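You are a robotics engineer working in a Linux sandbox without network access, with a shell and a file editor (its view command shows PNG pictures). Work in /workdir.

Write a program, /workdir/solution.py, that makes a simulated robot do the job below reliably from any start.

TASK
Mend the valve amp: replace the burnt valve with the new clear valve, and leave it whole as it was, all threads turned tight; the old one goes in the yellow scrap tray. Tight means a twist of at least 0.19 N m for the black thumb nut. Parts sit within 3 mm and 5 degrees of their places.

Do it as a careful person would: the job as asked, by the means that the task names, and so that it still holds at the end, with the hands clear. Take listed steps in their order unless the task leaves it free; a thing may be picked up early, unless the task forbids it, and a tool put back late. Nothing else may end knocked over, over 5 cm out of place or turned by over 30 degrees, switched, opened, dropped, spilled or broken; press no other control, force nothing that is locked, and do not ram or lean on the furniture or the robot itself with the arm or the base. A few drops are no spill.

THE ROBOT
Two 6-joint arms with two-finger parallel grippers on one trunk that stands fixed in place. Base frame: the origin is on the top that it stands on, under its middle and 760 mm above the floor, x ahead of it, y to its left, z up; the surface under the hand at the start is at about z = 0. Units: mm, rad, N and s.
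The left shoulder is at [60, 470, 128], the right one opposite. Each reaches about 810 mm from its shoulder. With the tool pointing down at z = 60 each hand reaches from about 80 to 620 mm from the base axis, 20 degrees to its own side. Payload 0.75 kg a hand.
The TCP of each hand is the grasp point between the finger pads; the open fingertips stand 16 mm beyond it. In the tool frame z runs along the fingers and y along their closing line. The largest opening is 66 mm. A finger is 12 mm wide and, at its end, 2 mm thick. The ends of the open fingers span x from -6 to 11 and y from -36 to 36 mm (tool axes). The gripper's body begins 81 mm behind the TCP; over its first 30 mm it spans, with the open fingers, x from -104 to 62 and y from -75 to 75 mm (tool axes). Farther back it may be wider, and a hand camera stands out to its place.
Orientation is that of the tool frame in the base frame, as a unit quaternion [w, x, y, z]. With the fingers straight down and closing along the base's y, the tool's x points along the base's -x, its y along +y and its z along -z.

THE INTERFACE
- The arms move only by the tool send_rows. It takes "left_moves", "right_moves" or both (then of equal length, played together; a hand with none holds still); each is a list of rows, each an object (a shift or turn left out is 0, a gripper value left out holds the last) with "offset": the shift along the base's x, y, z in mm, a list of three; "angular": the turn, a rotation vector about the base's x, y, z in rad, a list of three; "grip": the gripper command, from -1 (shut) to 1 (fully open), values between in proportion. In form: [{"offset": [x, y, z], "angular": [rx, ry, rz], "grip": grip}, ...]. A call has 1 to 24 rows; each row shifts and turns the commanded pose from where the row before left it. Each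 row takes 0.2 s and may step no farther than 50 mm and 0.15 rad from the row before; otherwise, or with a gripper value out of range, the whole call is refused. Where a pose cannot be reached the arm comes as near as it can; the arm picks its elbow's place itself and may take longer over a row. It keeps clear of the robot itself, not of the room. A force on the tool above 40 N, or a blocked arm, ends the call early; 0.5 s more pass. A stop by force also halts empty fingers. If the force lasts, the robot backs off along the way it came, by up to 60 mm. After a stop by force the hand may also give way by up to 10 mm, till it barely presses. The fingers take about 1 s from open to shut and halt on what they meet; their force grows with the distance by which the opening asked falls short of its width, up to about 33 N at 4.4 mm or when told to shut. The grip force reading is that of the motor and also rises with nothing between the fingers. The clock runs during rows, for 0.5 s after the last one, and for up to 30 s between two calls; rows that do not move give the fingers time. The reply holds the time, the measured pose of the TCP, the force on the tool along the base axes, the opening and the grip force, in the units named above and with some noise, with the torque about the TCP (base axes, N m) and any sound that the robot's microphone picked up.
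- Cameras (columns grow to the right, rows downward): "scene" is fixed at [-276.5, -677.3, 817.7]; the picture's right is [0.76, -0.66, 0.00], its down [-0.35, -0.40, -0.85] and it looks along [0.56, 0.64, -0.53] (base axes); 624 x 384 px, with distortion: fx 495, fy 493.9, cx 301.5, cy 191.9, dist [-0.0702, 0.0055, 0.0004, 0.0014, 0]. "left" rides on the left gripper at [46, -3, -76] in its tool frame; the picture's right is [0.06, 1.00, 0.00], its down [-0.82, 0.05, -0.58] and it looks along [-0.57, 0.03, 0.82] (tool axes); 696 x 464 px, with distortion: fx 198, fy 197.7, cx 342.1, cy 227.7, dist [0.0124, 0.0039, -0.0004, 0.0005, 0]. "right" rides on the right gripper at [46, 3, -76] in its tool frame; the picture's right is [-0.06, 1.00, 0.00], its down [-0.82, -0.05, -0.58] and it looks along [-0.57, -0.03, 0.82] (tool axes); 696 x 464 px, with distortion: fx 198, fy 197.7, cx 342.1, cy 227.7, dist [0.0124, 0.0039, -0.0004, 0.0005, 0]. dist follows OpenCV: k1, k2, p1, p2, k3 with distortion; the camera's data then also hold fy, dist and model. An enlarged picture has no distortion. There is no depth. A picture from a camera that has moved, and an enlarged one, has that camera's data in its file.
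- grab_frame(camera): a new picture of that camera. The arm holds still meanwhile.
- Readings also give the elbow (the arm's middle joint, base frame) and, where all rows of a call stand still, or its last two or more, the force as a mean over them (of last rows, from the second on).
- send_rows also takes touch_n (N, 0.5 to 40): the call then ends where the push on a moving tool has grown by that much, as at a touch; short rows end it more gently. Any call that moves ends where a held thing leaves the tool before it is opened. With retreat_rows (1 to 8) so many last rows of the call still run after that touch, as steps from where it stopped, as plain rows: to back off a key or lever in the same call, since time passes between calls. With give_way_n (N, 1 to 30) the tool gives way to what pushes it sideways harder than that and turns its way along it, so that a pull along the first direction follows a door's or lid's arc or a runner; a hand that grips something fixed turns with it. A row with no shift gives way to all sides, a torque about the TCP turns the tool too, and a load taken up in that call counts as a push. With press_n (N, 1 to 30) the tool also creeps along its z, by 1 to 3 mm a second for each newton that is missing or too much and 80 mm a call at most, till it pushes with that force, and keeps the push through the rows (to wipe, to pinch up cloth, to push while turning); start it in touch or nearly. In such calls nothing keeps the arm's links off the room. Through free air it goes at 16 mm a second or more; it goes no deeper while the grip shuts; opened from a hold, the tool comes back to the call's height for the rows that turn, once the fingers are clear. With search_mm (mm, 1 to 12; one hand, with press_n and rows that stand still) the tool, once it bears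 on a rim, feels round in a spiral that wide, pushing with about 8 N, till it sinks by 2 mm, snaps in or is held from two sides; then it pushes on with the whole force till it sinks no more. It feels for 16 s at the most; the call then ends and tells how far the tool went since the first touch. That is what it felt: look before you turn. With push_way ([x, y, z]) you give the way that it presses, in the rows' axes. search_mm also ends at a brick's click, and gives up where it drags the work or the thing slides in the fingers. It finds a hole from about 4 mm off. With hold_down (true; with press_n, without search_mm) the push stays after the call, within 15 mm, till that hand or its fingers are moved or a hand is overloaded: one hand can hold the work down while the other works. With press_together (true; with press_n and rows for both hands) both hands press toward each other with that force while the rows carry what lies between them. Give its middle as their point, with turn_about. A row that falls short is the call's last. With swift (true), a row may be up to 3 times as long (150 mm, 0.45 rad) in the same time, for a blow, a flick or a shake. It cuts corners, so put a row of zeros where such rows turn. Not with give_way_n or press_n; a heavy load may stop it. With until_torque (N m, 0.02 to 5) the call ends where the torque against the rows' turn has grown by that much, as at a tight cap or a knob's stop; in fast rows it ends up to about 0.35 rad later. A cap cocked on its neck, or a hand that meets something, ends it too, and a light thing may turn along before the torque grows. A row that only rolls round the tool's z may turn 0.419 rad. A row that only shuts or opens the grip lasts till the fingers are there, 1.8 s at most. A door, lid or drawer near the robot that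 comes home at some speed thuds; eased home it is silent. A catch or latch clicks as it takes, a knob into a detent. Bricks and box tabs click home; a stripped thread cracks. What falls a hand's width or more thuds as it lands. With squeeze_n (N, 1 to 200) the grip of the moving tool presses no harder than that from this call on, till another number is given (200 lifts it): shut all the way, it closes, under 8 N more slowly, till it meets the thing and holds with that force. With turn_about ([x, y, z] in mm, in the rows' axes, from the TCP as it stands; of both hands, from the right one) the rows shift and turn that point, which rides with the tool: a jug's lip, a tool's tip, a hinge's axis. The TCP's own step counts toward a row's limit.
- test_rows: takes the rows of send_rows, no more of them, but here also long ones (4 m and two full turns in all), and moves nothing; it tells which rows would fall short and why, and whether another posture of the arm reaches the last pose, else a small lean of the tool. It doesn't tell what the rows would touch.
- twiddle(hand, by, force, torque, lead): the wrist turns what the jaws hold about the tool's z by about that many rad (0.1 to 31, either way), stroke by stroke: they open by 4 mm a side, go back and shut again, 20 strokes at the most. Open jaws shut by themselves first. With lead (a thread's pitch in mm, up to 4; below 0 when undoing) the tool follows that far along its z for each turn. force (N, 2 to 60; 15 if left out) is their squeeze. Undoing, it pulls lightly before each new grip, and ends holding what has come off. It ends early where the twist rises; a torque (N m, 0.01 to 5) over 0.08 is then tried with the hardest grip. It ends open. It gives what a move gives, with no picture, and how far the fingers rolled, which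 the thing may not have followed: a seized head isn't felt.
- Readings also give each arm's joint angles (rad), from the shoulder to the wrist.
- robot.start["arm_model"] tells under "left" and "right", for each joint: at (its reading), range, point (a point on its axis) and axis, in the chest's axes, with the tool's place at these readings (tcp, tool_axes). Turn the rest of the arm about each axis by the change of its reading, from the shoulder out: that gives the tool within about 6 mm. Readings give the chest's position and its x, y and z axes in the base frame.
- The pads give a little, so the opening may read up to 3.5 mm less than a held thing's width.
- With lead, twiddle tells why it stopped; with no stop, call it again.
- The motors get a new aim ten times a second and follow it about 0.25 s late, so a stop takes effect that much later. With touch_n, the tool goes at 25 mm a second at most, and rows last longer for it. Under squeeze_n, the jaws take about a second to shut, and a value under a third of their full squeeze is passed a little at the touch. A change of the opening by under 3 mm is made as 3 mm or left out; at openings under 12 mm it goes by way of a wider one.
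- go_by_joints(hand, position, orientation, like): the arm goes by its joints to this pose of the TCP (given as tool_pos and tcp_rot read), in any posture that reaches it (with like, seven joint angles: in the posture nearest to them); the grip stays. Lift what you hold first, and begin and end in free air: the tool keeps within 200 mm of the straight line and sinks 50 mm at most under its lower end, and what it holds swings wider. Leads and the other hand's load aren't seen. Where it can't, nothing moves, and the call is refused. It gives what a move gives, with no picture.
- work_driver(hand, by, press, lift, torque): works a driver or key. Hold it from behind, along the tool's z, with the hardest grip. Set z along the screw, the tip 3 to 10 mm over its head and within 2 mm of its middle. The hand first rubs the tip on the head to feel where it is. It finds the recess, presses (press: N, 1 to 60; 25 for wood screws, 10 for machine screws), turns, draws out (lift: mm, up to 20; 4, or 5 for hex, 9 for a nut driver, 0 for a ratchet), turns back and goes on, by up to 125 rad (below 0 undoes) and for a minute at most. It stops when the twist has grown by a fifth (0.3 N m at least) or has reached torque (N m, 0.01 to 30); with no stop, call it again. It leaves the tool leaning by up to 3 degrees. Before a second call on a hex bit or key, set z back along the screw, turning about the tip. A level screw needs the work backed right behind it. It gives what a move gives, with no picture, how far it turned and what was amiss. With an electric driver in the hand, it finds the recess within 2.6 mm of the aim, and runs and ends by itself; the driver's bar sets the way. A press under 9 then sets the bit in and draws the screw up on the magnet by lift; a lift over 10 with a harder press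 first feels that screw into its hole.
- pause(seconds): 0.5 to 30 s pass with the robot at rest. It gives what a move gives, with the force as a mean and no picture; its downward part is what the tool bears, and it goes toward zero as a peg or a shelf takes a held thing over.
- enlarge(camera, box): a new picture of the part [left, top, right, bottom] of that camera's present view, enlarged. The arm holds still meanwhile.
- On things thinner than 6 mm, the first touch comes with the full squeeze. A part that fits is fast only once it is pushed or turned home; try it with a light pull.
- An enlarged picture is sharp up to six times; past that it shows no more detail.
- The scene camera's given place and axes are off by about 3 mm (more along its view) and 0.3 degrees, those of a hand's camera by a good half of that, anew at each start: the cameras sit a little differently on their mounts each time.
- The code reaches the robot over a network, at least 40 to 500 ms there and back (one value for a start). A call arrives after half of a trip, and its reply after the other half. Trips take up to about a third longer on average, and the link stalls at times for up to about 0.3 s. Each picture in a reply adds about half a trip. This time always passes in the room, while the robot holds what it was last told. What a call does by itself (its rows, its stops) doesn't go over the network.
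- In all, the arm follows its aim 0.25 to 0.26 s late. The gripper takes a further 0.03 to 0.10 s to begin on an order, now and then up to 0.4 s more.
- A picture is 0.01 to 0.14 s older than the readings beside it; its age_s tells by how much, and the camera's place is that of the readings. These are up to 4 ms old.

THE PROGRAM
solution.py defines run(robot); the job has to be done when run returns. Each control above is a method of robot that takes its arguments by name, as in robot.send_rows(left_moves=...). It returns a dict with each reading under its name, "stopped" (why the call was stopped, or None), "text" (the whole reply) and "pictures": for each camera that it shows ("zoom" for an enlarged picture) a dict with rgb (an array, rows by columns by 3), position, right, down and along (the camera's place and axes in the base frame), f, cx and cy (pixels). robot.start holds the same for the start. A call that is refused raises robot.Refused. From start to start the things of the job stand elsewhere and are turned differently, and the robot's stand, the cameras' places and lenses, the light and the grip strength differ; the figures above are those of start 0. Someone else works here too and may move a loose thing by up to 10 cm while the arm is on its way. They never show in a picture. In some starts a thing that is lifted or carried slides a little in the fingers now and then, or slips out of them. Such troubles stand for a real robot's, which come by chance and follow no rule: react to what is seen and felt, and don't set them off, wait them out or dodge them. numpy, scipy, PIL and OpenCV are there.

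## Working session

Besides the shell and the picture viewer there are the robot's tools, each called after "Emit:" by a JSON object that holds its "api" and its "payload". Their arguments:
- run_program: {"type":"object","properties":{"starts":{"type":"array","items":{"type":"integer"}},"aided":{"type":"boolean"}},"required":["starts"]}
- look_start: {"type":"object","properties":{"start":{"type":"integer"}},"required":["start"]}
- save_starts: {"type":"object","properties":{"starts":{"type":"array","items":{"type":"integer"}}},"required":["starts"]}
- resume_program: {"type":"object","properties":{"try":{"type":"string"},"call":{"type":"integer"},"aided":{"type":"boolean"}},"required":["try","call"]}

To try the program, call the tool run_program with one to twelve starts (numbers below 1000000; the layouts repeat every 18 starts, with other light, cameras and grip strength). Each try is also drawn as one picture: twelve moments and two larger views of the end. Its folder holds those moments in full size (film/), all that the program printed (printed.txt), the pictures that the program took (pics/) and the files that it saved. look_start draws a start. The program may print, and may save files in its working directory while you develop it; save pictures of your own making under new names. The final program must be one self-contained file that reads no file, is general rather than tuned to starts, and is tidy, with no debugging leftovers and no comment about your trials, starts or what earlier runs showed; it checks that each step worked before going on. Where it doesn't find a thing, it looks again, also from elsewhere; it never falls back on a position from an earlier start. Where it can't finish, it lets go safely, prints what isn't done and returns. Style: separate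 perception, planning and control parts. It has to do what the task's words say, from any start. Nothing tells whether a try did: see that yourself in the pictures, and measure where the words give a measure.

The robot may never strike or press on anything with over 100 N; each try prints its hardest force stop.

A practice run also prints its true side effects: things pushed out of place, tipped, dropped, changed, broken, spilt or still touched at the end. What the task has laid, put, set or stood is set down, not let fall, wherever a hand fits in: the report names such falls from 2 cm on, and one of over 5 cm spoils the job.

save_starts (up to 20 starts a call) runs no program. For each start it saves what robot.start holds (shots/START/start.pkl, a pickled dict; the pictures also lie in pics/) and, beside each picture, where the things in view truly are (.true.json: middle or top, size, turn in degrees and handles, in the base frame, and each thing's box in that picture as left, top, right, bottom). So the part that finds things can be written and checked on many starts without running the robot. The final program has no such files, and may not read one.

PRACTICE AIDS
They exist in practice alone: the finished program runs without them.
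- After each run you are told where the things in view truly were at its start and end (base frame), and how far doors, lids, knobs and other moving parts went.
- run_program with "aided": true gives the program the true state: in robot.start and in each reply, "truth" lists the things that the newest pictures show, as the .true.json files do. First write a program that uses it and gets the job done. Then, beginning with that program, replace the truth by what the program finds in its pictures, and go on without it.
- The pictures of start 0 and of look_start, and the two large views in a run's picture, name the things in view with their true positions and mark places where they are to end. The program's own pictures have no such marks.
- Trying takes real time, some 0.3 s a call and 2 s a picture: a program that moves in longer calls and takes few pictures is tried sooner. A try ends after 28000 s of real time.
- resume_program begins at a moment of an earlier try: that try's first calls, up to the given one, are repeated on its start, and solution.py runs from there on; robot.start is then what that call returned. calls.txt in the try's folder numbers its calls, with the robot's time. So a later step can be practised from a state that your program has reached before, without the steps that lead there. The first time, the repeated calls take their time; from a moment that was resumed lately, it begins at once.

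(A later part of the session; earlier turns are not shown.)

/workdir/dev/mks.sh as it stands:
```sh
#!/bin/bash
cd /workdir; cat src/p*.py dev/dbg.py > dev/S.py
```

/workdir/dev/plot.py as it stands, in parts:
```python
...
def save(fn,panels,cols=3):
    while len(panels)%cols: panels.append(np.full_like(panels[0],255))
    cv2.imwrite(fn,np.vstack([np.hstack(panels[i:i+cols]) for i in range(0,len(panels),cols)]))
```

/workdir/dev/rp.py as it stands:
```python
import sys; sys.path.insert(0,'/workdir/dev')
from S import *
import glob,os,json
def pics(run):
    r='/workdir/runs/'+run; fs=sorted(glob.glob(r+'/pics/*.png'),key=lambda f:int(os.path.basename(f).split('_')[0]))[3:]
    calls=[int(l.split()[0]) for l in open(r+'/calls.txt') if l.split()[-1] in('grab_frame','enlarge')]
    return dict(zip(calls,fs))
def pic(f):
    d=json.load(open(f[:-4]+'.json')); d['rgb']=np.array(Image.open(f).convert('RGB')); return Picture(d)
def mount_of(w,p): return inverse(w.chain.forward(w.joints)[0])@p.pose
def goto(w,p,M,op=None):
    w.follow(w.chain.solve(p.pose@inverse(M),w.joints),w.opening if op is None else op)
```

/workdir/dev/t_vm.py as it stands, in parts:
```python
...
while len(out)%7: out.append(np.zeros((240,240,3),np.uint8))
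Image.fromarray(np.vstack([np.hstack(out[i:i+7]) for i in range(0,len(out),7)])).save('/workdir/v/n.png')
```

Emit:
{"api": "run_program", "payload": {"starts": [247,248,249,250,251,252,253,254,255,256,257,258]}}

```text
start 247: the program ran to its end; ended at 1070 s after 873 calls; force stops 0; side effects: none; picture: runs/091_start247/film.png
truly, at the start (base frame, mm): red valve amp middle [258.0, 150.0, 88.0], turned -90.0 degrees; steel valve guard middle [240.0, 150.0, 146.0], turned -90.0 degrees; clear valve middle [240.0, 186.0, 103.0], turned -90.0 degrees; clear valve middle [220.0, -35.0, 54.0], turned -90.0 degrees; black thumb nut middle [240.0, 242.0, 158.0], turned -90.0 degrees; black thumb nut middle [240.0, 58.0, 158.0], turned -90.0 degrees; burnt valve middle [240.0, 114.0, 103.0], turned -90.0 degrees; amp scrap top [309.0, -82.0, 15.0], turned -90.0 degrees; music box lid middle [268.0, -630.0, 80.0], turned to -0.0 degrees (shut 0.0, open 100.0); coffee mill crank middle [490.0, -383.0, 101.0], turned to 0.0 degrees (shut 0.0, open 360.0); coffee bean jar middle [470.0, -470.0, 50.0], turned -90.0 degrees; valve amp leaflet middle [464.0, 356.0, 133.0], turned -90.0 degrees; music box crank middle [280.0, -657.0, 40.0], turned to 0.0 degrees (shut 0.0, open 360.0); music box middle [270.0, -630.0, 38.0], turned -90.0 degrees; coffee pot middle [270.0, -263.0, 45.0], turned 90.0 degrees; soda stand head middle [530.0, 70.0, 385.0], slid to 0.0 (shut 0.0, open 150.0)
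truly, at the end (base frame, mm): red valve amp middle [258.0, 150.0, 88.0], turned -90.0 degrees; steel valve guard middle [240.0, 150.0, 145.0], turned -91.0 degrees; clear valve middle [240.0, 186.0, 103.0], turned -90.0 degrees; clear valve middle [239.0, 114.0, 103.0], turned -91.0 degrees; black thumb nut middle [240.0, 242.0, 158.0], turned -179.0 degrees; black thumb nut middle [239.0, 58.0, 158.0], turned -145.0 degrees; burnt valve middle [314.0, -80.0, 31.0], turned 173.0 degrees; amp scrap top [309.0, -83.0, 15.0], turned -90.0 degrees; music box lid middle [268.0, -630.0, 80.0], turned to -0.0 degrees (shut 0.0, open 100.0); coffee mill crank middle [490.0, -383.0, 101.0], turned to 0.0 degrees (shut 0.0, open 360.0); coffee bean jar middle [470.0, -470.0, 50.0], turned -90.0 degrees; repair work board middle [265.0, 150.0, 13.0], turned -90.0 degrees; music box crank middle [280.0, -657.0, 40.0], turned to 0.0 degrees (shut 0.0, open 360.0); music box middle [270.0, -630.0, 38.0], turned -90.0 degrees; soda stand head middle [530.0, 70.0, 385.0], slid to 0.0 (shut 0.0, open 150.0); coffee pot middle [270.0, -263.0, 45.0], turned 90.0 degrees
truly, parts that move: music box lid turns from 0 (shut) to 100 (open) degrees: -0 at the start, -0 to -0 on the way, -0 at the end; coffee mill crank turns from 0 (shut) to 360 (open) degrees: 0 at the start, 0 to 0 on the way, 0 at the end; music box crank turns from 0 (shut) to 360 (open) degrees: 0 at the start, 0 to 0 on the way, 0 at the end; soda stand head slides from 0 (shut) to 150 (open) mm: 0 at the start, 0 to 0 on the way, 0 at the end; soda siphon stand gas button slides from 0 (shut) to 6 (open) mm: -0 at the start, -0 to -0 on the way, -0 at the end
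Trouble: the thumb nut does not go into its place.
Trouble: the thumb nut does not go into its place.
Trouble: the thumb nut does not go into its place.
Thumb nut 1 is tight at 0.37 N m.
Thumb nut 2 is tight at 0.37 N m.
The amp is mended.

start 248: the program ran to its end; ended at 830 s after 525 calls; force stops 0; side effects: none; picture: runs/091_start248/film.png
truly, at the start (base frame, mm): red valve amp middle [258.0, 150.0, 88.0], turned -90.0 degrees; steel valve guard middle [240.0, 150.0, 146.0], turned -90.0 degrees; clear valve middle [240.0, 186.0, 103.0], turned -90.0 degrees; clear valve middle [220.0, -35.0, 54.0], turned -90.0 degrees; black thumb nut middle [240.0, 242.0, 158.0], turned -90.0 degrees; black thumb nut middle [240.0, 58.0, 158.0], turned -90.0 degrees; burnt valve middle [240.0, 114.0, 103.0], turned -90.0 degrees; amp scrap top [309.0, -82.0, 15.0], turned -90.0 degrees; valve amp leaflet middle [464.0, 356.0, 133.0], turned -90.0 degrees; music box lid middle [268.0, -630.0, 80.0], turned to -0.0 degrees (shut 0.0, open 100.0); coffee mill crank middle [490.0, -383.0, 101.0], turned to 0.0 degrees (shut 0.0, open 360.0); soda stand head middle [530.0, 70.0, 385.0], slid to 0.0 (shut 0.0, open 150.0); coffee bean jar middle [470.0, -470.0, 50.0], turned -90.0 degrees; coffee pot middle [270.0, -263.0, 45.0], turned 90.0 degrees; music box crank middle [280.0, -657.0, 40.0], turned to 0.0 degrees (shut 0.0, open 360.0); music box middle [270.0, -630.0, 38.0], turned -90.0 degrees
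truly, at the end (base frame, mm): red valve amp middle [258.0, 150.0, 88.0], turned -90.0 degrees; steel valve guard middle [240.0, 149.0, 145.0], turned -90.0 degrees; clear valve middle [240.0, 186.0, 103.0], turned -90.0 degrees; clear valve middle [240.0, 114.0, 103.0], turned -91.0 degrees; black thumb nut middle [240.0, 242.0, 158.0], turned -164.0 degrees; black thumb nut middle [240.0, 58.0, 158.0], turned -146.0 degrees; burnt valve middle [310.0, -74.0, 31.0], turned -172.0 degrees; amp scrap top [309.0, -83.0, 15.0], turned -90.0 degrees; music box lid middle [268.0, -630.0, 80.0], turned to -0.0 degrees (shut 0.0, open 100.0); coffee mill crank middle [490.0, -383.0, 101.0], turned to 0.0 degrees (shut 0.0, open 360.0); coffee bean jar middle [470.0, -470.0, 50.0], turned -90.0 degrees; repair work board middle [265.0, 150.0, 13.0], turned -90.0 degrees; coffee pot middle [270.0, -263.0, 45.0], turned 90.0 degrees; soda stand head middle [530.0, 70.0, 385.0], slid to 0.0 (shut 0.0, open 150.0); music box crank middle [280.0, -657.0, 40.0], turned to 0.0 degrees (shut 0.0, open 360.0); music box middle [270.0, -630.0, 38.0], turned -90.0 degrees
truly, parts that move: music box lid turns from 0 (shut) to 100 (open) degrees: -0 at the start, -0 to -0 on the way, -0 at the end; coffee mill crank turns from 0 (shut) to 360 (open) degrees: 0 at the start, 0 to 0 on the way, 0 at the end; soda stand head slides from 0 (shut) to 150 (open) mm: 0 at the start, 0 to 0 on the way, 0 at the end; music box crank turns from 0 (shut) to 360 (open) degrees: 0 at the start, 0 to 0 on the way, 0 at the end
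Thumb nut 1 is tight at 0.37 N m.
Thumb nut 2 is tight at 0.39 N m.
The amp is mended.

start 249: the program ran to its end; ended at 715 s after 500 calls; force stops 0; side effects: none; picture: runs/091_start249/film.png
truly, at the start (base frame, mm): red valve amp middle [258.0, 150.0, 88.0], turned -90.0 degrees; steel valve guard middle [240.0, 150.0, 146.0], turned -90.0 degrees; clear valve middle [240.0, 186.0, 103.0], turned -90.0 degrees; clear valve middle [220.0, -35.0, 54.0], turned -90.0 degrees; black thumb nut middle [240.0, 242.0, 158.0], turned -90.0 degrees; black thumb nut middle [240.0, 58.0, 158.0], turned -90.0 degrees; burnt valve middle [240.0, 114.0, 103.0], turned -90.0 degrees; amp scrap top [309.0, -82.0, 15.0], turned -90.0 degrees; music box lid middle [268.0, -630.0, 80.0], turned to -0.0 degrees (shut 0.0, open 100.0); coffee mill crank middle [490.0, -383.0, 101.0], turned to 0.0 degrees (shut 0.0, open 360.0); valve amp leaflet middle [464.0, 356.0, 133.0], turned -90.0 degrees; coffee bean jar middle [470.0, -470.0, 50.0], turned -90.0 degrees; music box crank middle [280.0, -657.0, 40.0], turned to 0.0 degrees (shut 0.0, open 360.0); music box middle [270.0, -630.0, 38.0], turned -90.0 degrees; coffee pot middle [270.0, -263.0, 45.0], turned 90.0 degrees; soda stand head middle [530.0, 70.0, 385.0], slid to 0.0 (shut 0.0, open 150.0)
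truly, at the end (base frame, mm): red valve amp middle [258.0, 151.0, 88.0], turned -90.0 degrees; steel valve guard middle [240.0, 151.0, 145.0], turned -90.0 degrees; clear valve middle [240.0, 187.0, 103.0], turned -90.0 degrees; clear valve middle [240.0, 115.0, 103.0], turned -90.0 degrees; black thumb nut middle [240.0, 243.0, 158.0], turned -143.0 degrees; black thumb nut middle [239.0, 59.0, 158.0], turned -142.0 degrees; burnt valve middle [317.0, -70.0, 30.0], turned 157.0 degrees; amp scrap top [309.0, -82.0, 15.0], turned -90.0 degrees; music box lid middle [268.0, -630.0, 80.0], turned to -0.0 degrees (shut 0.0, open 100.0); coffee mill crank middle [490.0, -383.0, 101.0], turned to 0.0 degrees (shut 0.0, open 360.0); coffee bean jar middle [470.0, -470.0, 50.0], turned -90.0 degrees; repair work board middle [265.0, 150.0, 13.0], turned -90.0 degrees; music box crank middle [280.0, -657.0, 40.0], turned to 0.0 degrees (shut 0.0, open 360.0); music box middle [270.0, -630.0, 38.0], turned -90.0 degrees; soda stand head middle [530.0, 70.0, 385.0], slid to 0.0 (shut 0.0, open 150.0); coffee pot middle [270.0, -263.0, 45.0], turned 90.0 degrees
truly, parts that move: music box lid turns from 0 (shut) to 100 (open) degrees: -0 at the start, -0 to -0 on the way, -0 at the end; coffee mill crank turns from 0 (shut) to 360 (open) degrees: 0 at the start, 0 to 0 on the way, 0 at the end; music box crank turns from 0 (shut) to 360 (open) degrees: 0 at the start, 0 to 0 on the way, 0 at the end; soda stand head slides from 0 (shut) to 150 (open) mm: 0 at the start, 0 to 0 on the way, 0 at the end; soda siphon stand gas button slides from 0 (shut) to 6 (open) mm: -0 at the start, -0 to -0 on the way, -0 at the end
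Thumb nut 1 is tight at 0.36 N m.
Thumb nut 2 is tight at 0.35 N m.
The amp is mended.

start 250: the program ran to its end; ended at 675 s after 497 calls; force stops 0; side effects: none; picture: runs/091_start250/film.png
truly, at the start (base frame, mm): red valve amp middle [258.0, 150.0, 88.0], turned -90.0 degrees; steel valve guard middle [240.0, 150.0, 146.0], turned -90.0 degrees; clear valve middle [240.0, 186.0, 103.0], turned -90.0 degrees; clear valve middle [220.0, -35.0, 54.0], turned -90.0 degrees; black thumb nut middle [240.0, 242.0, 158.0], turned -90.0 degrees; black thumb nut middle [240.0, 58.0, 158.0], turned -90.0 degrees; burnt valve middle [240.0, 114.0, 103.0], turned -90.0 degrees; amp scrap top [309.0, -82.0, 15.0], turned -90.0 degrees; music box lid middle [268.0, -630.0, 80.0], turned to -0.0 degrees (shut 0.0, open 100.0); valve amp leaflet middle [464.0, 356.0, 133.0], turned -90.0 degrees; coffee mill crank middle [490.0, -383.0, 101.0], turned to 0.0 degrees (shut 0.0, open 360.0); coffee bean jar middle [470.0, -470.0, 50.0], turned -90.0 degrees; soda stand head middle [530.0, 70.0, 385.0], slid to 0.0 (shut 0.0, open 150.0); music box crank middle [280.0, -657.0, 40.0], turned to 0.0 degrees (shut 0.0, open 360.0); music box middle [270.0, -630.0, 38.0], turned -90.0 degrees; coffee pot middle [270.0, -263.0, 45.0], turned 90.0 degrees
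truly, at the end (base frame, mm): red valve amp middle [258.0, 150.0, 88.0], turned -90.0 degrees; steel valve guard middle [241.0, 150.0, 145.0], turned -90.0 degrees; clear valve middle [240.0, 186.0, 103.0], turned -90.0 degrees; clear valve middle [240.0, 114.0, 103.0], turned -90.0 degrees; black thumb nut middle [240.0, 242.0, 158.0], turned -148.0 degrees; black thumb nut middle [240.0, 58.0, 158.0], turned -134.0 degrees; burnt valve middle [311.0, -85.0, 30.0], turned 172.0 degrees; amp scrap top [309.0, -83.0, 15.0], turned -90.0 degrees; music box lid middle [268.0, -630.0, 80.0], turned to -0.0 degrees (shut 0.0, open 100.0); coffee mill crank middle [490.0, -383.0, 101.0], turned to 0.0 degrees (shut 0.0, open 360.0); coffee bean jar middle [470.0, -470.0, 50.0], turned -90.0 degrees; repair work board middle [265.0, 150.0, 13.0], turned -90.0 degrees; music box crank middle [280.0, -657.0, 40.0], turned to 0.0 degrees (shut 0.0, open 360.0); soda stand head middle [530.0, 70.0, 385.0], slid to 0.0 (shut 0.0, open 150.0); music box middle [270.0, -630.0, 38.0], turned -90.0 degrees; coffee pot middle [270.0, -263.0, 45.0], turned 90.0 degrees
truly, parts that move: music box lid turns from 0 (shut) to 100 (open) degrees: -0 at the start, -0 to -0 on the way, -0 at the end; coffee mill crank turns from 0 (shut) to 360 (open) degrees: 0 at the start, 0 to 0 on the way, 0 at the end; soda stand head slides from 0 (shut) to 150 (open) mm: 0 at the start, 0 to 0 on the way, 0 at the end; music box crank turns from 0 (shut) to 360 (open) degrees: 0 at the start, 0 to 0 on the way, 0 at the end; soda siphon stand gas button slides from 0 (shut) to 6 (open) mm: -0 at the start, -0 to -0 on the way, -0 at the end
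Trouble: the hand was held up on its way.
Thumb nut 1 is tight at 0.36 N m.
Thumb nut 2 is tight at 0.34 N m.
The amp is mended.

start 251: the program ran to its end; ended at 712 s after 518 calls; force stops 0; side effects: none; picture: runs/091_start251/film.png
truly, at the start (base frame, mm): red valve amp middle [258.0, 150.0, 88.0], turned -90.0 degrees; steel valve guard middle [240.0, 150.0, 146.0], turned -90.0 degrees; clear valve middle [240.0, 186.0, 103.0], turned -90.0 degrees; clear valve middle [220.0, -35.0, 54.0], turned -90.0 degrees; black thumb nut middle [240.0, 242.0, 158.0], turned -90.0 degrees; black thumb nut middle [240.0, 58.0, 158.0], turned -90.0 degrees; burnt valve middle [240.0, 114.0, 103.0], turned -90.0 degrees; amp scrap top [309.0, -82.0, 15.0], turned -90.0 degrees; music box lid middle [268.0, -630.0, 80.0], turned to -0.0 degrees (shut 0.0, open 100.0); coffee mill crank middle [490.0, -383.0, 101.0], turned to 0.0 degrees (shut 0.0, open 360.0); coffee bean jar middle [470.0, -470.0, 50.0], turned -90.0 degrees; music box crank middle [280.0, -657.0, 40.0], turned to 0.0 degrees (shut 0.0, open 360.0); music box middle [270.0, -630.0, 38.0], turned -90.0 degrees; coffee pot middle [270.0, -263.0, 45.0], turned 90.0 degrees; valve amp leaflet middle [464.0, 356.0, 133.0], turned -90.0 degrees; tea glass middle [450.0, -620.0, 43.0], turned 90.0 degrees
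truly, at the end (base frame, mm): red valve amp middle [258.0, 150.0, 88.0], turned -90.0 degrees; steel valve guard middle [240.0, 150.0, 145.0], turned -90.0 degrees; clear valve middle [240.0, 186.0, 103.0], turned -90.0 degrees; clear valve middle [240.0, 114.0, 103.0], turned -89.0 degrees; black thumb nut middle [240.0, 242.0, 158.0], turned -160.0 degrees; black thumb nut middle [239.0, 58.0, 158.0], turned -112.0 degrees; burnt valve middle [312.0, -78.0, 31.0], turned 157.0 degrees; amp scrap top [309.0, -82.0, 15.0], turned -90.0 degrees; music box lid middle [268.0, -630.0, 80.0], turned to -0.0 degrees (shut 0.0, open 100.0); coffee mill crank middle [490.0, -383.0, 101.0], turned to 0.0 degrees (shut 0.0, open 360.0); coffee bean jar middle [470.0, -470.0, 50.0], turned -90.0 degrees; repair work board middle [265.0, 150.0, 13.0], turned -90.0 degrees; music box crank middle [280.0, -657.0, 40.0], turned to 0.0 degrees (shut 0.0, open 360.0); music box middle [270.0, -630.0, 38.0], turned -90.0 degrees; soda stand head middle [530.0, 70.0, 385.0], slid to 0.0 (shut 0.0, open 150.0); coffee pot middle [270.0, -263.0, 45.0], turned 90.0 degrees
truly, parts that move: music box lid turns from 0 (shut) to 100 (open) degrees: -0 at the start, -0 to -0 on the way, -0 at the end; coffee mill crank turns from 0 (shut) to 360 (open) degrees: 0 at the start, 0 to 0 on the way, 0 at the end; music box crank turns from 0 (shut) to 360 (open) degrees: 0 at the start, 0 to 0 on the way, 0 at the end; soda stand head slides from 0 (shut) to 150 (open) mm: 0 at the start, 0 to 0 on the way, 0 at the end; soda siphon stand gas button slides from 0 (shut) to 6 (open) mm: -0 at the start, -0 to -0 on the way, -0 at the end
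Trouble: the thumb nut is not where it should be.
Thumb nut 1 is tight at 0.35 N m.
Thumb nut 2 is tight at 0.39 N m.
The amp is mended.

start 252: the program ran to its end; ended at 670 s after 494 calls; force stops 0; side effects: none; picture: runs/091_start252/film.png
truly, at the start (base frame, mm): red valve amp middle [258.0, 150.0, 88.0], turned -90.0 degrees; steel valve guard middle [240.0, 150.0, 146.0], turned -90.0 degrees; clear valve middle [240.0, 186.0, 103.0], turned -90.0 degrees; clear valve middle [220.0, -35.0, 54.0], turned -90.0 degrees; black thumb nut middle [240.0, 242.0, 158.0], turned -90.0 degrees; black thumb nut middle [240.0, 58.0, 158.0], turned -90.0 degrees; burnt valve middle [240.0, 114.0, 103.0], turned -90.0 degrees; amp scrap top [309.0, -82.0, 15.0], turned -90.0 degrees; valve amp leaflet middle [464.0, 356.0, 133.0], turned -90.0 degrees; music box lid middle [268.0, -630.0, 80.0], turned to -0.0 degrees (shut 0.0, open 100.0); coffee mill crank middle [490.0, -383.0, 101.0], turned to 0.0 degrees (shut 0.0, open 360.0); coffee bean jar middle [470.0, -470.0, 50.0], turned -90.0 degrees; soda stand head middle [530.0, 70.0, 385.0], slid to 0.0 (shut 0.0, open 150.0); soda siphon stand gas button middle [530.0, 70.0, 411.0], slid to -0.0 (shut 0.0, open 6.0); music box crank middle [280.0, -657.0, 40.0], turned to 0.0 degrees (shut 0.0, open 360.0); music box middle [270.0, -630.0, 38.0], turned -90.0 degrees
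truly, at the end (base frame, mm): red valve amp middle [258.0, 150.0, 88.0], turned -90.0 degrees; steel valve guard middle [240.0, 151.0, 145.0], turned -90.0 degrees; clear valve middle [240.0, 186.0, 103.0], turned -90.0 degrees; clear valve middle [240.0, 114.0, 103.0], turned -90.0 degrees; black thumb nut middle [240.0, 242.0, 158.0], turned -146.0 degrees; black thumb nut middle [240.0, 58.0, 158.0], turned -139.0 degrees; burnt valve middle [314.0, -78.0, 31.0], turned 157.0 degrees; amp scrap top [309.0, -83.0, 15.0], turned -90.0 degrees; music box lid middle [268.0, -630.0, 80.0], turned to -0.0 degrees (shut 0.0, open 100.0); coffee mill crank middle [490.0, -383.0, 101.0], turned to 0.0 degrees (shut 0.0, open 360.0); coffee bean jar middle [470.0, -470.0, 50.0], turned -90.0 degrees; repair work board middle [265.0, 150.0, 13.0], turned -90.0 degrees; music box crank middle [280.0, -657.0, 40.0], turned to 0.0 degrees (shut 0.0, open 360.0); music box middle [270.0, -630.0, 38.0], turned -90.0 degrees; soda stand head middle [530.0, 70.0, 385.0], slid to 0.0 (shut 0.0, open 150.0); coffee pot middle [270.0, -263.0, 45.0], turned 90.0 degrees
truly, parts that move: music box lid turns from 0 (shut) to 100 (open) degrees: -0 at the start, -0 to -0 on the way, -0 at the end; coffee mill crank turns from 0 (shut) to 360 (open) degrees: 0 at the start, 0 to 0 on the way, 0 at the end; soda stand head slides from 0 (shut) to 150 (open) mm: 0 at the start, 0 to 0 on the way, 0 at the end; soda siphon stand gas button slides from 0 (shut) to 6 (open) mm: -0 at the start, -0 to -0 on the way, -0 at the end; music box crank turns from 0 (shut) to 360 (open) degrees: 0 at the start, 0 to 0 on the way, 0 at the end
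Thumb nut 1 is tight at 0.40 N m.
Thumb nut 2 is tight at 0.34 N m.
The amp is mended.

start 253: the program ran to its end; ended at 717 s after 506 calls; force stops 0; side effects: none; picture: runs/091_start253/film.png
truly, at the start (base frame, mm): red valve amp middle [258.0, 150.0, 88.0], turned -90.0 degrees; steel valve guard middle [240.0, 150.0, 146.0], turned -90.0 degrees; clear valve middle [240.0, 186.0, 103.0], turned -90.0 degrees; clear valve middle [220.0, -35.0, 54.0], turned -90.0 degrees; black thumb nut middle [240.0, 242.0, 158.0], turned -90.0 degrees; black thumb nut middle [240.0, 58.0, 158.0], turned -90.0 degrees; burnt valve middle [240.0, 114.0, 103.0], turned -90.0 degrees; amp scrap top [309.0, -82.0, 15.0], turned -90.0 degrees; valve amp leaflet middle [464.0, 356.0, 133.0], turned -90.0 degrees; music box lid middle [268.0, -630.0, 80.0], turned to -0.0 degrees (shut 0.0, open 100.0); coffee mill crank middle [490.0, -383.0, 101.0], turned to 0.0 degrees (shut 0.0, open 360.0); coffee bean jar middle [470.0, -470.0, 50.0], turned -90.0 degrees; music box crank middle [280.0, -657.0, 40.0], turned to 0.0 degrees (shut 0.0, open 360.0); music box middle [270.0, -630.0, 38.0], turned -90.0 degrees; coffee pot middle [270.0, -263.0, 45.0], turned 90.0 degrees; tea glass middle [450.0, -620.0, 43.0], turned 90.0 degrees
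truly, at the end (base frame, mm): red valve amp middle [258.0, 150.0, 88.0], turned -90.0 degrees; steel valve guard middle [240.0, 151.0, 145.0], turned -90.0 degrees; clear valve middle [240.0, 186.0, 103.0], turned -90.0 degrees; clear valve middle [240.0, 114.0, 103.0], turned -90.0 degrees; black thumb nut middle [240.0, 242.0, 158.0], turned -144.0 degrees; black thumb nut middle [240.0, 58.0, 158.0], turned -153.0 degrees; burnt valve middle [309.0, -75.0, 30.0], turned -173.0 degrees; amp scrap top [309.0, -82.0, 15.0], turned -90.0 degrees; music box lid middle [268.0, -630.0, 80.0], turned to -0.0 degrees (shut 0.0, open 100.0); coffee mill crank middle [490.0, -383.0, 101.0], turned to 0.0 degrees (shut 0.0, open 360.0); coffee bean jar middle [470.0, -470.0, 50.0], turned -90.0 degrees; repair work board middle [265.0, 150.0, 13.0], turned -90.0 degrees; music box crank middle [280.0, -657.0, 40.0], turned to 0.0 degrees (shut 0.0, open 360.0); music box middle [270.0, -630.0, 38.0], turned -90.0 degrees; soda stand head middle [530.0, 70.0, 385.0], slid to 0.0 (shut 0.0, open 150.0); coffee pot middle [270.0, -263.0, 45.0], turned 90.0 degrees
truly, parts that move: music box lid turns from 0 (shut) to 100 (open) degrees: -0 at the start, -0 to -0 on the way, -0 at the end; coffee mill crank turns from 0 (shut) to 360 (open) degrees: 0 at the start, 0 to 0 on the way, 0 at the end; music box crank turns from 0 (shut) to 360 (open) degrees: 0 at the start, 0 to 0 on the way, 0 at the end; soda stand head slides from 0 (shut) to 150 (open) mm: 0 at the start, 0 to 0 on the way, 0 at the end; soda siphon stand gas button slides from 0 (shut) to 6 (open) mm: -0 at the start, -0 to -0 on the way, -0 at the end
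Thumb nut 1 is tight at 0.40 N m.
Thumb nut 2 is tight at 0.34 N m.
The amp is mended.

start 254: the program ran to its end; ended at 730 s after 507 calls; force stops 0; side effects: none; picture: runs/091_start254/film.png
truly, at the start (base frame, mm): red valve amp middle [258.0, 150.0, 88.0], turned -90.0 degrees; steel valve guard middle [240.0, 150.0, 146.0], turned -90.0 degrees; clear valve middle [240.0, 186.0, 103.0], turned -90.0 degrees; clear valve middle [220.0, -35.0, 54.0], turned -90.0 degrees; black thumb nut middle [240.0, 242.0, 158.0], turned -90.0 degrees; black thumb nut middle [240.0, 58.0, 158.0], turned -90.0 degrees; burnt valve middle [240.0, 114.0, 103.0], turned -90.0 degrees; amp scrap top [309.0, -82.0, 15.0], turned -90.0 degrees; valve amp leaflet middle [464.0, 356.0, 133.0], turned -90.0 degrees; music box lid middle [268.0, -630.0, 80.0], turned to -0.0 degrees (shut 0.0, open 100.0); coffee mill crank middle [490.0, -383.0, 101.0], turned to 0.0 degrees (shut 0.0, open 360.0); coffee bean jar middle [470.0, -470.0, 50.0], turned -90.0 degrees; coffee pot middle [270.0, -263.0, 45.0], turned 90.0 degrees; music box crank middle [280.0, -657.0, 40.0], turned to 0.0 degrees (shut 0.0, open 360.0); music box middle [270.0, -630.0, 38.0], turned -90.0 degrees; tea glass middle [450.0, -620.0, 43.0], turned 90.0 degrees
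truly, at the end (base frame, mm): red valve amp middle [258.0, 150.0, 88.0], turned -90.0 degrees; steel valve guard middle [240.0, 151.0, 145.0], turned -90.0 degrees; clear valve middle [240.0, 186.0, 103.0], turned -90.0 degrees; clear valve middle [240.0, 114.0, 103.0], turned -91.0 degrees; black thumb nut middle [240.0, 242.0, 158.0], turned -161.0 degrees; black thumb nut middle [240.0, 58.0, 158.0], turned -148.0 degrees; burnt valve middle [315.0, -77.0, 31.0], turned 157.0 degrees; amp scrap top [309.0, -82.0, 15.0], turned -90.0 degrees; music box lid middle [268.0, -630.0, 80.0], turned to -0.0 degrees (shut 0.0, open 100.0); coffee mill crank middle [490.0, -383.0, 101.0], turned to 0.0 degrees (shut 0.0, open 360.0); coffee bean jar middle [470.0, -470.0, 50.0], turned -90.0 degrees; repair work board middle [265.0, 150.0, 13.0], turned -90.0 degrees; coffee pot middle [270.0, -263.0, 45.0], turned 90.0 degrees; music box crank middle [280.0, -657.0, 40.0], turned to 0.0 degrees (shut 0.0, open 360.0); music box middle [270.0, -630.0, 38.0], turned -90.0 degrees; soda stand head middle [530.0, 70.0, 385.0], slid to 0.0 (shut 0.0, open 150.0)
truly, parts that move: music box lid turns from 0 (shut) to 100 (open) degrees: -0 at the start, -0 to -0 on the way, -0 at the end; coffee mill crank turns from 0 (shut) to 360 (open) degrees: 0 at the start, 0 to 0 on the way, 0 at the end; music box crank turns from 0 (shut) to 360 (open) degrees: 0 at the start, 0 to 0 on the way, 0 at the end; soda stand head slides from 0 (shut) to 150 (open) mm: 0 at the start, 0 to 0 on the way, 0 at the end; soda siphon stand gas button slides from 0 (shut) to 6 (open) mm: -0 at the start, -0 to -0 on the way, -0 at the end
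Thumb nut 1 is tight at 0.37 N m.
Thumb nut 2 is tight at 0.36 N m.
The amp is mended.

start 255: the program ran to its end; ended at 696 s after 513 calls; force stops 0; side effects: none; picture: runs/091_start255/film.png
truly, at the start (base frame, mm): red valve amp middle [258.0, 150.0, 88.0], turned -90.0 degrees; steel valve guard middle [240.0, 150.0, 146.0], turned -90.0 degrees; clear valve middle [240.0, 186.0, 103.0], turned -90.0 degrees; clear valve middle [220.0, -35.0, 54.0], turned -90.0 degrees; black thumb nut middle [240.0, 242.0, 158.0], turned -90.0 degrees; black thumb nut middle [240.0, 58.0, 158.0], turned -90.0 degrees; burnt valve middle [240.0, 114.0, 103.0], turned -90.0 degrees; amp scrap top [309.0, -82.0, 15.0], turned -90.0 degrees; music box lid middle [268.0, -630.0, 80.0], turned to -0.0 degrees (shut 0.0, open 100.0); valve amp leaflet middle [464.0, 356.0, 133.0], turned -90.0 degrees; coffee mill crank middle [490.0, -383.0, 101.0], turned to 0.0 degrees (shut 0.0, open 360.0); coffee bean jar middle [470.0, -470.0, 50.0], turned -90.0 degrees; music box crank middle [280.0, -657.0, 40.0], turned to 0.0 degrees (shut 0.0, open 360.0); music box middle [270.0, -630.0, 38.0], turned -90.0 degrees; coffee pot middle [270.0, -263.0, 45.0], turned 90.0 degrees; soda stand head middle [530.0, 70.0, 385.0], slid to 0.0 (shut 0.0, open 150.0)
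truly, at the end (base frame, mm): red valve amp middle [258.0, 150.0, 88.0], turned -90.0 degrees; steel valve guard middle [241.0, 151.0, 145.0], turned -90.0 degrees; clear valve middle [240.0, 186.0, 103.0], turned -90.0 degrees; clear valve middle [240.0, 114.0, 103.0], turned -90.0 degrees; black thumb nut middle [240.0, 242.0, 158.0], turned -149.0 degrees; black thumb nut middle [240.0, 58.0, 158.0], turned -169.0 degrees; burnt valve middle [312.0, -77.0, 31.0], turned 158.0 degrees; amp scrap top [309.0, -82.0, 15.0], turned -90.0 degrees; music box lid middle [268.0, -630.0, 80.0], turned to -0.0 degrees (shut 0.0, open 100.0); coffee mill crank middle [490.0, -383.0, 101.0], turned to 0.0 degrees (shut 0.0, open 360.0); coffee bean jar middle [470.0, -470.0, 50.0], turned -90.0 degrees; repair work board middle [265.0, 150.0, 13.0], turned -90.0 degrees; music box crank middle [280.0, -657.0, 40.0], turned to 0.0 degrees (shut 0.0, open 360.0); music box middle [270.0, -630.0, 38.0], turned -90.0 degrees; soda stand head middle [530.0, 70.0, 385.0], slid to 0.0 (shut 0.0, open 150.0); coffee pot middle [270.0, -263.0, 45.0], turned 90.0 degrees
truly, parts that move: music box lid turns from 0 (shut) to 100 (open) degrees: -0 at the start, -0 to -0 on the way, -0 at the end; coffee mill crank turns from 0 (shut) to 360 (open) degrees: 0 at the start, 0 to 0 on the way, 0 at the end; music box crank turns from 0 (shut) to 360 (open) degrees: 0 at the start, 0 to 0 on the way, 0 at the end; soda stand head slides from 0 (shut) to 150 (open) mm: 0 at the start, 0 to 0 on the way, 0 at the end; soda siphon stand gas button slides from 0 (shut) to 6 (open) mm: -0 at the start, -0 to -0 on the way, -0 at the end
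Thumb nut 1 is tight at 0.39 N m.
Thumb nut 2 is tight at 0.41 N m.
The amp is mended.

start 256: the program ran to its end; ended at 941 s after 542 calls; force stops 0; side effects: none; picture: runs/091_start256/film.png
truly, at the start (base frame, mm): red valve amp middle [258.0, 150.0, 88.0], turned -90.0 degrees; steel valve guard middle [240.0, 150.0, 146.0], turned -90.0 degrees; clear valve middle [240.0, 186.0, 103.0], turned -90.0 degrees; clear valve middle [220.0, -35.0, 54.0], turned -90.0 degrees; black thumb nut middle [240.0, 242.0, 158.0], turned -90.0 degrees; black thumb nut middle [240.0, 58.0, 158.0], turned -90.0 degrees; burnt valve middle [240.0, 114.0, 103.0], turned -90.0 degrees; amp scrap top [309.0, -82.0, 15.0], turned -90.0 degrees; music box lid middle [268.0, -630.0, 80.0], turned to -0.0 degrees (shut 0.0, open 100.0); coffee mill crank middle [490.0, -383.0, 101.0], turned to 0.0 degrees (shut 0.0, open 360.0); soda stand head middle [530.0, 70.0, 385.0], slid to 0.0 (shut 0.0, open 150.0); valve amp leaflet middle [464.0, 356.0, 133.0], turned -90.0 degrees; soda siphon stand gas button middle [530.0, 70.0, 411.0], slid to -0.0 (shut 0.0, open 6.0); coffee bean jar middle [470.0, -470.0, 50.0], turned -90.0 degrees; coffee pot middle [270.0, -263.0, 45.0], turned 90.0 degrees; music box crank middle [280.0, -657.0, 40.0], turned to 0.0 degrees (shut 0.0, open 360.0)
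truly, at the end (base frame, mm): red valve amp middle [258.0, 150.0, 88.0], turned -90.0 degrees; steel valve guard middle [241.0, 150.0, 145.0], turned -90.0 degrees; clear valve middle [240.0, 186.0, 103.0], turned -90.0 degrees; clear valve middle [240.0, 114.0, 103.0], turned -88.0 degrees; black thumb nut middle [240.0, 242.0, 158.0], turned -157.0 degrees; black thumb nut middle [240.0, 58.0, 158.0], turned -140.0 degrees; burnt valve middle [309.0, -77.0, 30.0], turned -173.0 degrees; amp scrap top [309.0, -82.0, 15.0], turned -90.0 degrees; music box lid middle [268.0, -630.0, 80.0], turned to -0.0 degrees (shut 0.0, open 100.0); coffee mill crank middle [490.0, -383.0, 101.0], turned to 0.0 degrees (shut 0.0, open 360.0); coffee bean jar middle [470.0, -470.0, 50.0], turned -90.0 degrees; repair work board middle [265.0, 150.0, 13.0], turned -90.0 degrees; coffee pot middle [270.0, -263.0, 45.0], turned 90.0 degrees; music box crank middle [280.0, -657.0, 40.0], turned to 0.0 degrees (shut 0.0, open 360.0); music box middle [270.0, -630.0, 38.0], turned -90.0 degrees; soda stand head middle [530.0, 70.0, 385.0], slid to 0.0 (shut 0.0, open 150.0)
truly, parts that move: music box lid turns from 0 (shut) to 100 (open) degrees: -0 at the start, -0 to -0 on the way, -0 at the end; coffee mill crank turns from 0 (shut) to 360 (open) degrees: 0 at the start, 0 to 0 on the way, 0 at the end; soda stand head slides from 0 (shut) to 150 (open) mm: 0 at the start, 0 to 0 on the way, 0 at the end; soda siphon stand gas button slides from 0 (shut) to 6 (open) mm: -0 at the start, -0 to -0 on the way, -0 at the end; music box crank turns from 0 (shut) to 360 (open) degrees: 0 at the start, 0 to 0 on the way, 0 at the end
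Trouble: the guard is not where it should be.
Thumb nut 1 is tight at 0.37 N m.
Thumb nut 2 is tight at 0.43 N m.
The amp is mended.

start 257: the program ran to its end; ended at 755 s after 555 calls; force stops 0; side effects: none; picture: runs/091_start257/film.png
truly, at the start (base frame, mm): red valve amp middle [258.0, 150.0, 88.0], turned -90.0 degrees; steel valve guard middle [240.0, 150.0, 146.0], turned -90.0 degrees; clear valve middle [240.0, 186.0, 103.0], turned -90.0 degrees; clear valve middle [220.0, -35.0, 54.0], turned -90.0 degrees; black thumb nut middle [240.0, 242.0, 158.0], turned -90.0 degrees; black thumb nut middle [240.0, 58.0, 158.0], turned -90.0 degrees; burnt valve middle [240.0, 114.0, 103.0], turned -90.0 degrees; amp scrap top [309.0, -82.0, 15.0], turned -90.0 degrees; valve amp leaflet middle [464.0, 356.0, 133.0], turned -90.0 degrees; music box lid middle [268.0, -630.0, 80.0], turned to -0.0 degrees (shut 0.0, open 100.0); coffee mill crank middle [490.0, -383.0, 101.0], turned to 0.0 degrees (shut 0.0, open 360.0); coffee bean jar middle [470.0, -470.0, 50.0], turned -90.0 degrees; soda stand head middle [530.0, 70.0, 385.0], slid to 0.0 (shut 0.0, open 150.0); music box crank middle [280.0, -657.0, 40.0], turned to 0.0 degrees (shut 0.0, open 360.0); coffee pot middle [270.0, -263.0, 45.0], turned 90.0 degrees; music box middle [270.0, -630.0, 38.0], turned -90.0 degrees
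truly, at the end (base frame, mm): red valve amp middle [258.0, 150.0, 88.0], turned -90.0 degrees; steel valve guard middle [240.0, 151.0, 145.0], turned -90.0 degrees; clear valve middle [240.0, 186.0, 103.0], turned -90.0 degrees; clear valve middle [240.0, 114.0, 103.0], turned -90.0 degrees; black thumb nut middle [240.0, 242.0, 158.0], turned -150.0 degrees; black thumb nut middle [240.0, 58.0, 158.0], turned 164.0 degrees; burnt valve middle [312.0, -78.0, 31.0], turned 172.0 degrees; amp scrap top [309.0, -82.0, 15.0], turned -90.0 degrees; music box lid middle [268.0, -630.0, 80.0], turned to -0.0 degrees (shut 0.0, open 100.0); coffee mill crank middle [490.0, -383.0, 101.0], turned to 0.0 degrees (shut 0.0, open 360.0); coffee bean jar middle [470.0, -470.0, 50.0], turned -90.0 degrees; repair work board middle [265.0, 150.0, 13.0], turned -90.0 degrees; music box crank middle [280.0, -657.0, 40.0], turned to 0.0 degrees (shut 0.0, open 360.0); coffee pot middle [270.0, -263.0, 45.0], turned 90.0 degrees; soda stand head middle [530.0, 70.0, 385.0], slid to 0.0 (shut 0.0, open 150.0); music box middle [270.0, -630.0, 38.0], turned -90.0 degrees
truly, parts that move: music box lid turns from 0 (shut) to 100 (open) degrees: -0 at the start, -0 to -0 on the way, -0 at the end; coffee mill crank turns from 0 (shut) to 360 (open) degrees: 0 at the start, 0 to 0 on the way, 0 at the end; soda stand head slides from 0 (shut) to 150 (open) mm: 0 at the start, 0 to 0 on the way, 0 at the end; music box crank turns from 0 (shut) to 360 (open) degrees: 0 at the start, 0 to 0 on the way, 0 at the end; soda siphon stand gas button slides from 0 (shut) to 6 (open) mm: -0 at the start, -0 to -0 on the way, -0 at the end
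Trouble: the guard is not where it should be.
Trouble: the guard is not where it should be.
Thumb nut 1 is tight at 0.37 N m.
Thumb nut 2 is tight at 0.31 N m.
The amp is mended.

start 258: the program ran to its end; ended at 653 s after 497 calls; force stops 0; side effects: none; picture: runs/091_start258/film.png
truly, at the start (base frame, mm): red valve amp middle [258.0, 150.0, 88.0], turned -90.0 degrees; steel valve guard middle [240.0, 150.0, 146.0], turned -90.0 degrees; clear valve middle [240.0, 186.0, 103.0], turned -90.0 degrees; clear valve middle [220.0, -35.0, 54.0], turned -90.0 degrees; black thumb nut middle [240.0, 242.0, 158.0], turned -90.0 degrees; black thumb nut middle [240.0, 58.0, 158.0], turned -90.0 degrees; burnt valve middle [240.0, 114.0, 103.0], turned -90.0 degrees; amp scrap top [309.0, -82.0, 15.0], turned -90.0 degrees; music box lid middle [268.0, -630.0, 80.0], turned to -0.0 degrees (shut 0.0, open 100.0); valve amp leaflet middle [464.0, 356.0, 133.0], turned -90.0 degrees; coffee mill crank middle [490.0, -383.0, 101.0], turned to 0.0 degrees (shut 0.0, open 360.0); soda stand head middle [530.0, 70.0, 385.0], slid to 0.0 (shut 0.0, open 150.0); coffee bean jar middle [470.0, -470.0, 50.0], turned -90.0 degrees; soda siphon stand gas button middle [530.0, 70.0, 411.0], slid to -0.0 (shut 0.0, open 6.0); music box crank middle [280.0, -657.0, 40.0], turned to 0.0 degrees (shut 0.0, open 360.0); music box middle [270.0, -630.0, 38.0], turned -90.0 degrees
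truly, at the end (base frame, mm): red valve amp middle [258.0, 150.0, 88.0], turned -90.0 degrees; steel valve guard middle [241.0, 149.0, 145.0], turned -90.0 degrees; clear valve middle [240.0, 186.0, 103.0], turned -90.0 degrees; clear valve middle [240.0, 114.0, 103.0], turned -94.0 degrees; black thumb nut middle [240.0, 242.0, 158.0], turned -140.0 degrees; black thumb nut middle [240.0, 58.0, 158.0], turned -141.0 degrees; burnt valve middle [312.0, -78.0, 31.0], turned 173.0 degrees; amp scrap top [309.0, -82.0, 15.0], turned -90.0 degrees; music box lid middle [268.0, -630.0, 80.0], turned to -0.0 degrees (shut 0.0, open 100.0); coffee mill crank middle [490.0, -383.0, 101.0], turned to 0.0 degrees (shut 0.0, open 360.0); coffee bean jar middle [470.0, -470.0, 50.0], turned -90.0 degrees; repair work board middle [265.0, 150.0, 13.0], turned -90.0 degrees; music box crank middle [280.0, -657.0, 40.0], turned to 0.0 degrees (shut 0.0, open 360.0); music box middle [270.0, -630.0, 38.0], turned -90.0 degrees; coffee pot middle [270.0, -263.0, 45.0], turned 90.0 degrees; soda stand head middle [530.0, 70.0, 385.0], slid to 0.0 (shut 0.0, open 150.0)
truly, parts that move: music box lid turns from 0 (shut) to 100 (open) degrees: -0 at the start, -0 to -0 on the way, -0 at the end; coffee mill crank turns from 0 (shut) to 360 (open) degrees: 0 at the start, 0 to 0 on the way, 0 at the end; soda stand head slides from 0 (shut) to 150 (open) mm: 0 at the start, 0 to 0 on the way, 0 at the end; soda siphon stand gas button slides from 0 (shut) to 6 (open) mm: -0 at the start, -0 to -0 on the way, -0 at the end; music box crank turns from 0 (shut) to 360 (open) degrees: 0 at the start, 0 to 0 on the way, 0 at the end
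Trouble: the hand was held up on its way.
Thumb nut 1 is tight at 0.41 N m.
Thumb nut 2 is tight at 0.40 N m.
The amp is mended.
```

```bash
cd /workdir && cmp solution.py <(cat bak/src_v11/p*.py) && echo same; ls runs/091_start247 | head; ls runs/091_start247/pics | wc -l; sed -n '300,330p' runs/091_start247/calls.txt | cut -c1-150; cat runs/091_start247/printed.txt | cut -c1-200 | head
```

```text
same
calls.txt
film
film.png
pics
printed.txt
solution.py
438
300 419.7 s send_rows
301 420.7 s send_rows
302 422.5 s send_rows
303 424.9 s send_rows
304 425.0 s grab_frame
305 426.4 s send_rows
306 427.5 s send_rows
307 429.1 s send_rows
308 429.2 s grab_frame
309 433.9 s send_rows
310 435.4 s send_rows
311 435.5 s grab_frame
312 435.7 s enlarge
313 436.9 s send_rows
314 438.1 s send_rows
315 438.2 s grab_frame
316 439.4 s send_rows
317 440.4 s send_rows
318 441.8 s send_rows
319 442.8 s send_rows
320 443.9 s send_rows
321 444.0 s grab_frame
322 448.4 s send_rows
323 448.5 s grab_frame
324 448.8 s enlarge
325 450.1 s send_rows
326 450.2 s grab_frame
327 450.5 s enlarge
328 451.7 s send_rows
329 452.8 s send_rows
330 453.8 s send_rows
Trouble: the thumb nut does not go into its place.
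Trouble: the thumb nut does not go into its place.
Trouble: the thumb nut does not go into its place.
Thumb nut 1 is tight at 0.37 N m.
Thumb nut 2 is tight at 0.37 N m.
The amp is mended.
```

View /workdir/runs/091_start247/film.png

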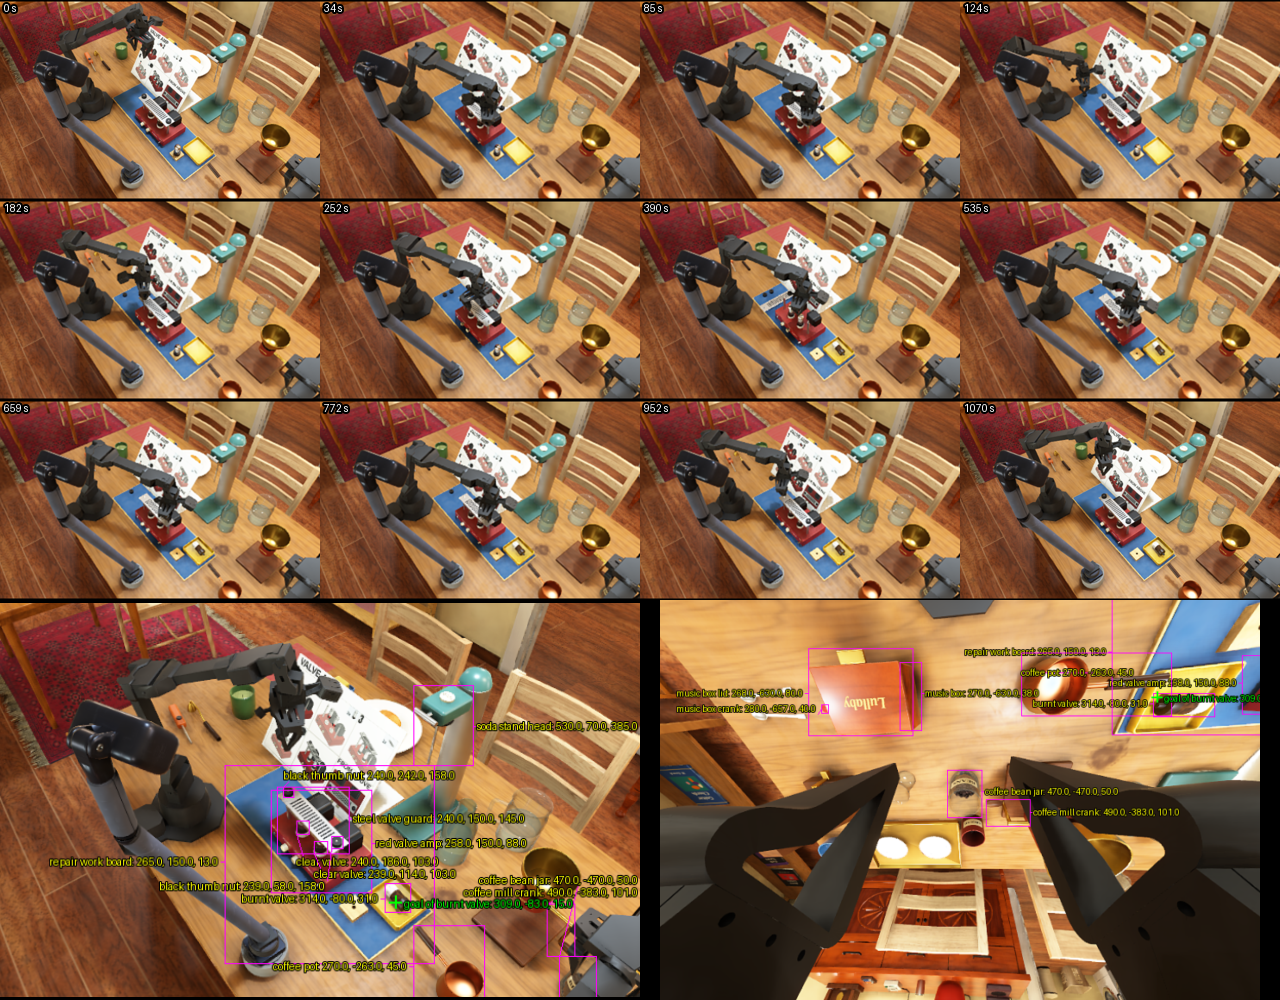

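```bash
cd /workdir/dev && bash mks.sh && cat > mp.py <<'P'
from rp import *
# mp.py run size calls... : montage of the program's own pictures
P=pics(sys.argv[1]); a,b=int(sys.argv[2]),int(sys.argv[3]); out=[]
step=int(sys.argv[4]) if len(sys.argv)>4 else 1
for n in [k for k in P if a<=k<=b][::step][:12]:
    im=cv2.resize(np.array(Image.open(P[n]).convert('RGB')),(464,310),interpolation=cv2.INTER_AREA); cv2.putText(im,str(n),(2,14),0,0.5,(255,255,0)); out.append(im)
while len(out)%4: out.append(np.zeros((310,464,3),np.uint8))
Image.fromarray(np.vstack([np.hstack(out[i:i+4]) for i in range(0,len(out),4)])).save('/workdir/v/n.png')
P
for s in 247 250 251 256 257 258; do echo $s $(grep go_by ../runs/091_start$s/calls.txt | awk '{print $1}'); done; python mp.py 091_start247 340 385
```

```text
247 1 424 542 649
250 1 74
251 1 287
256 1 248
257 1 257 291
258 1 215
```

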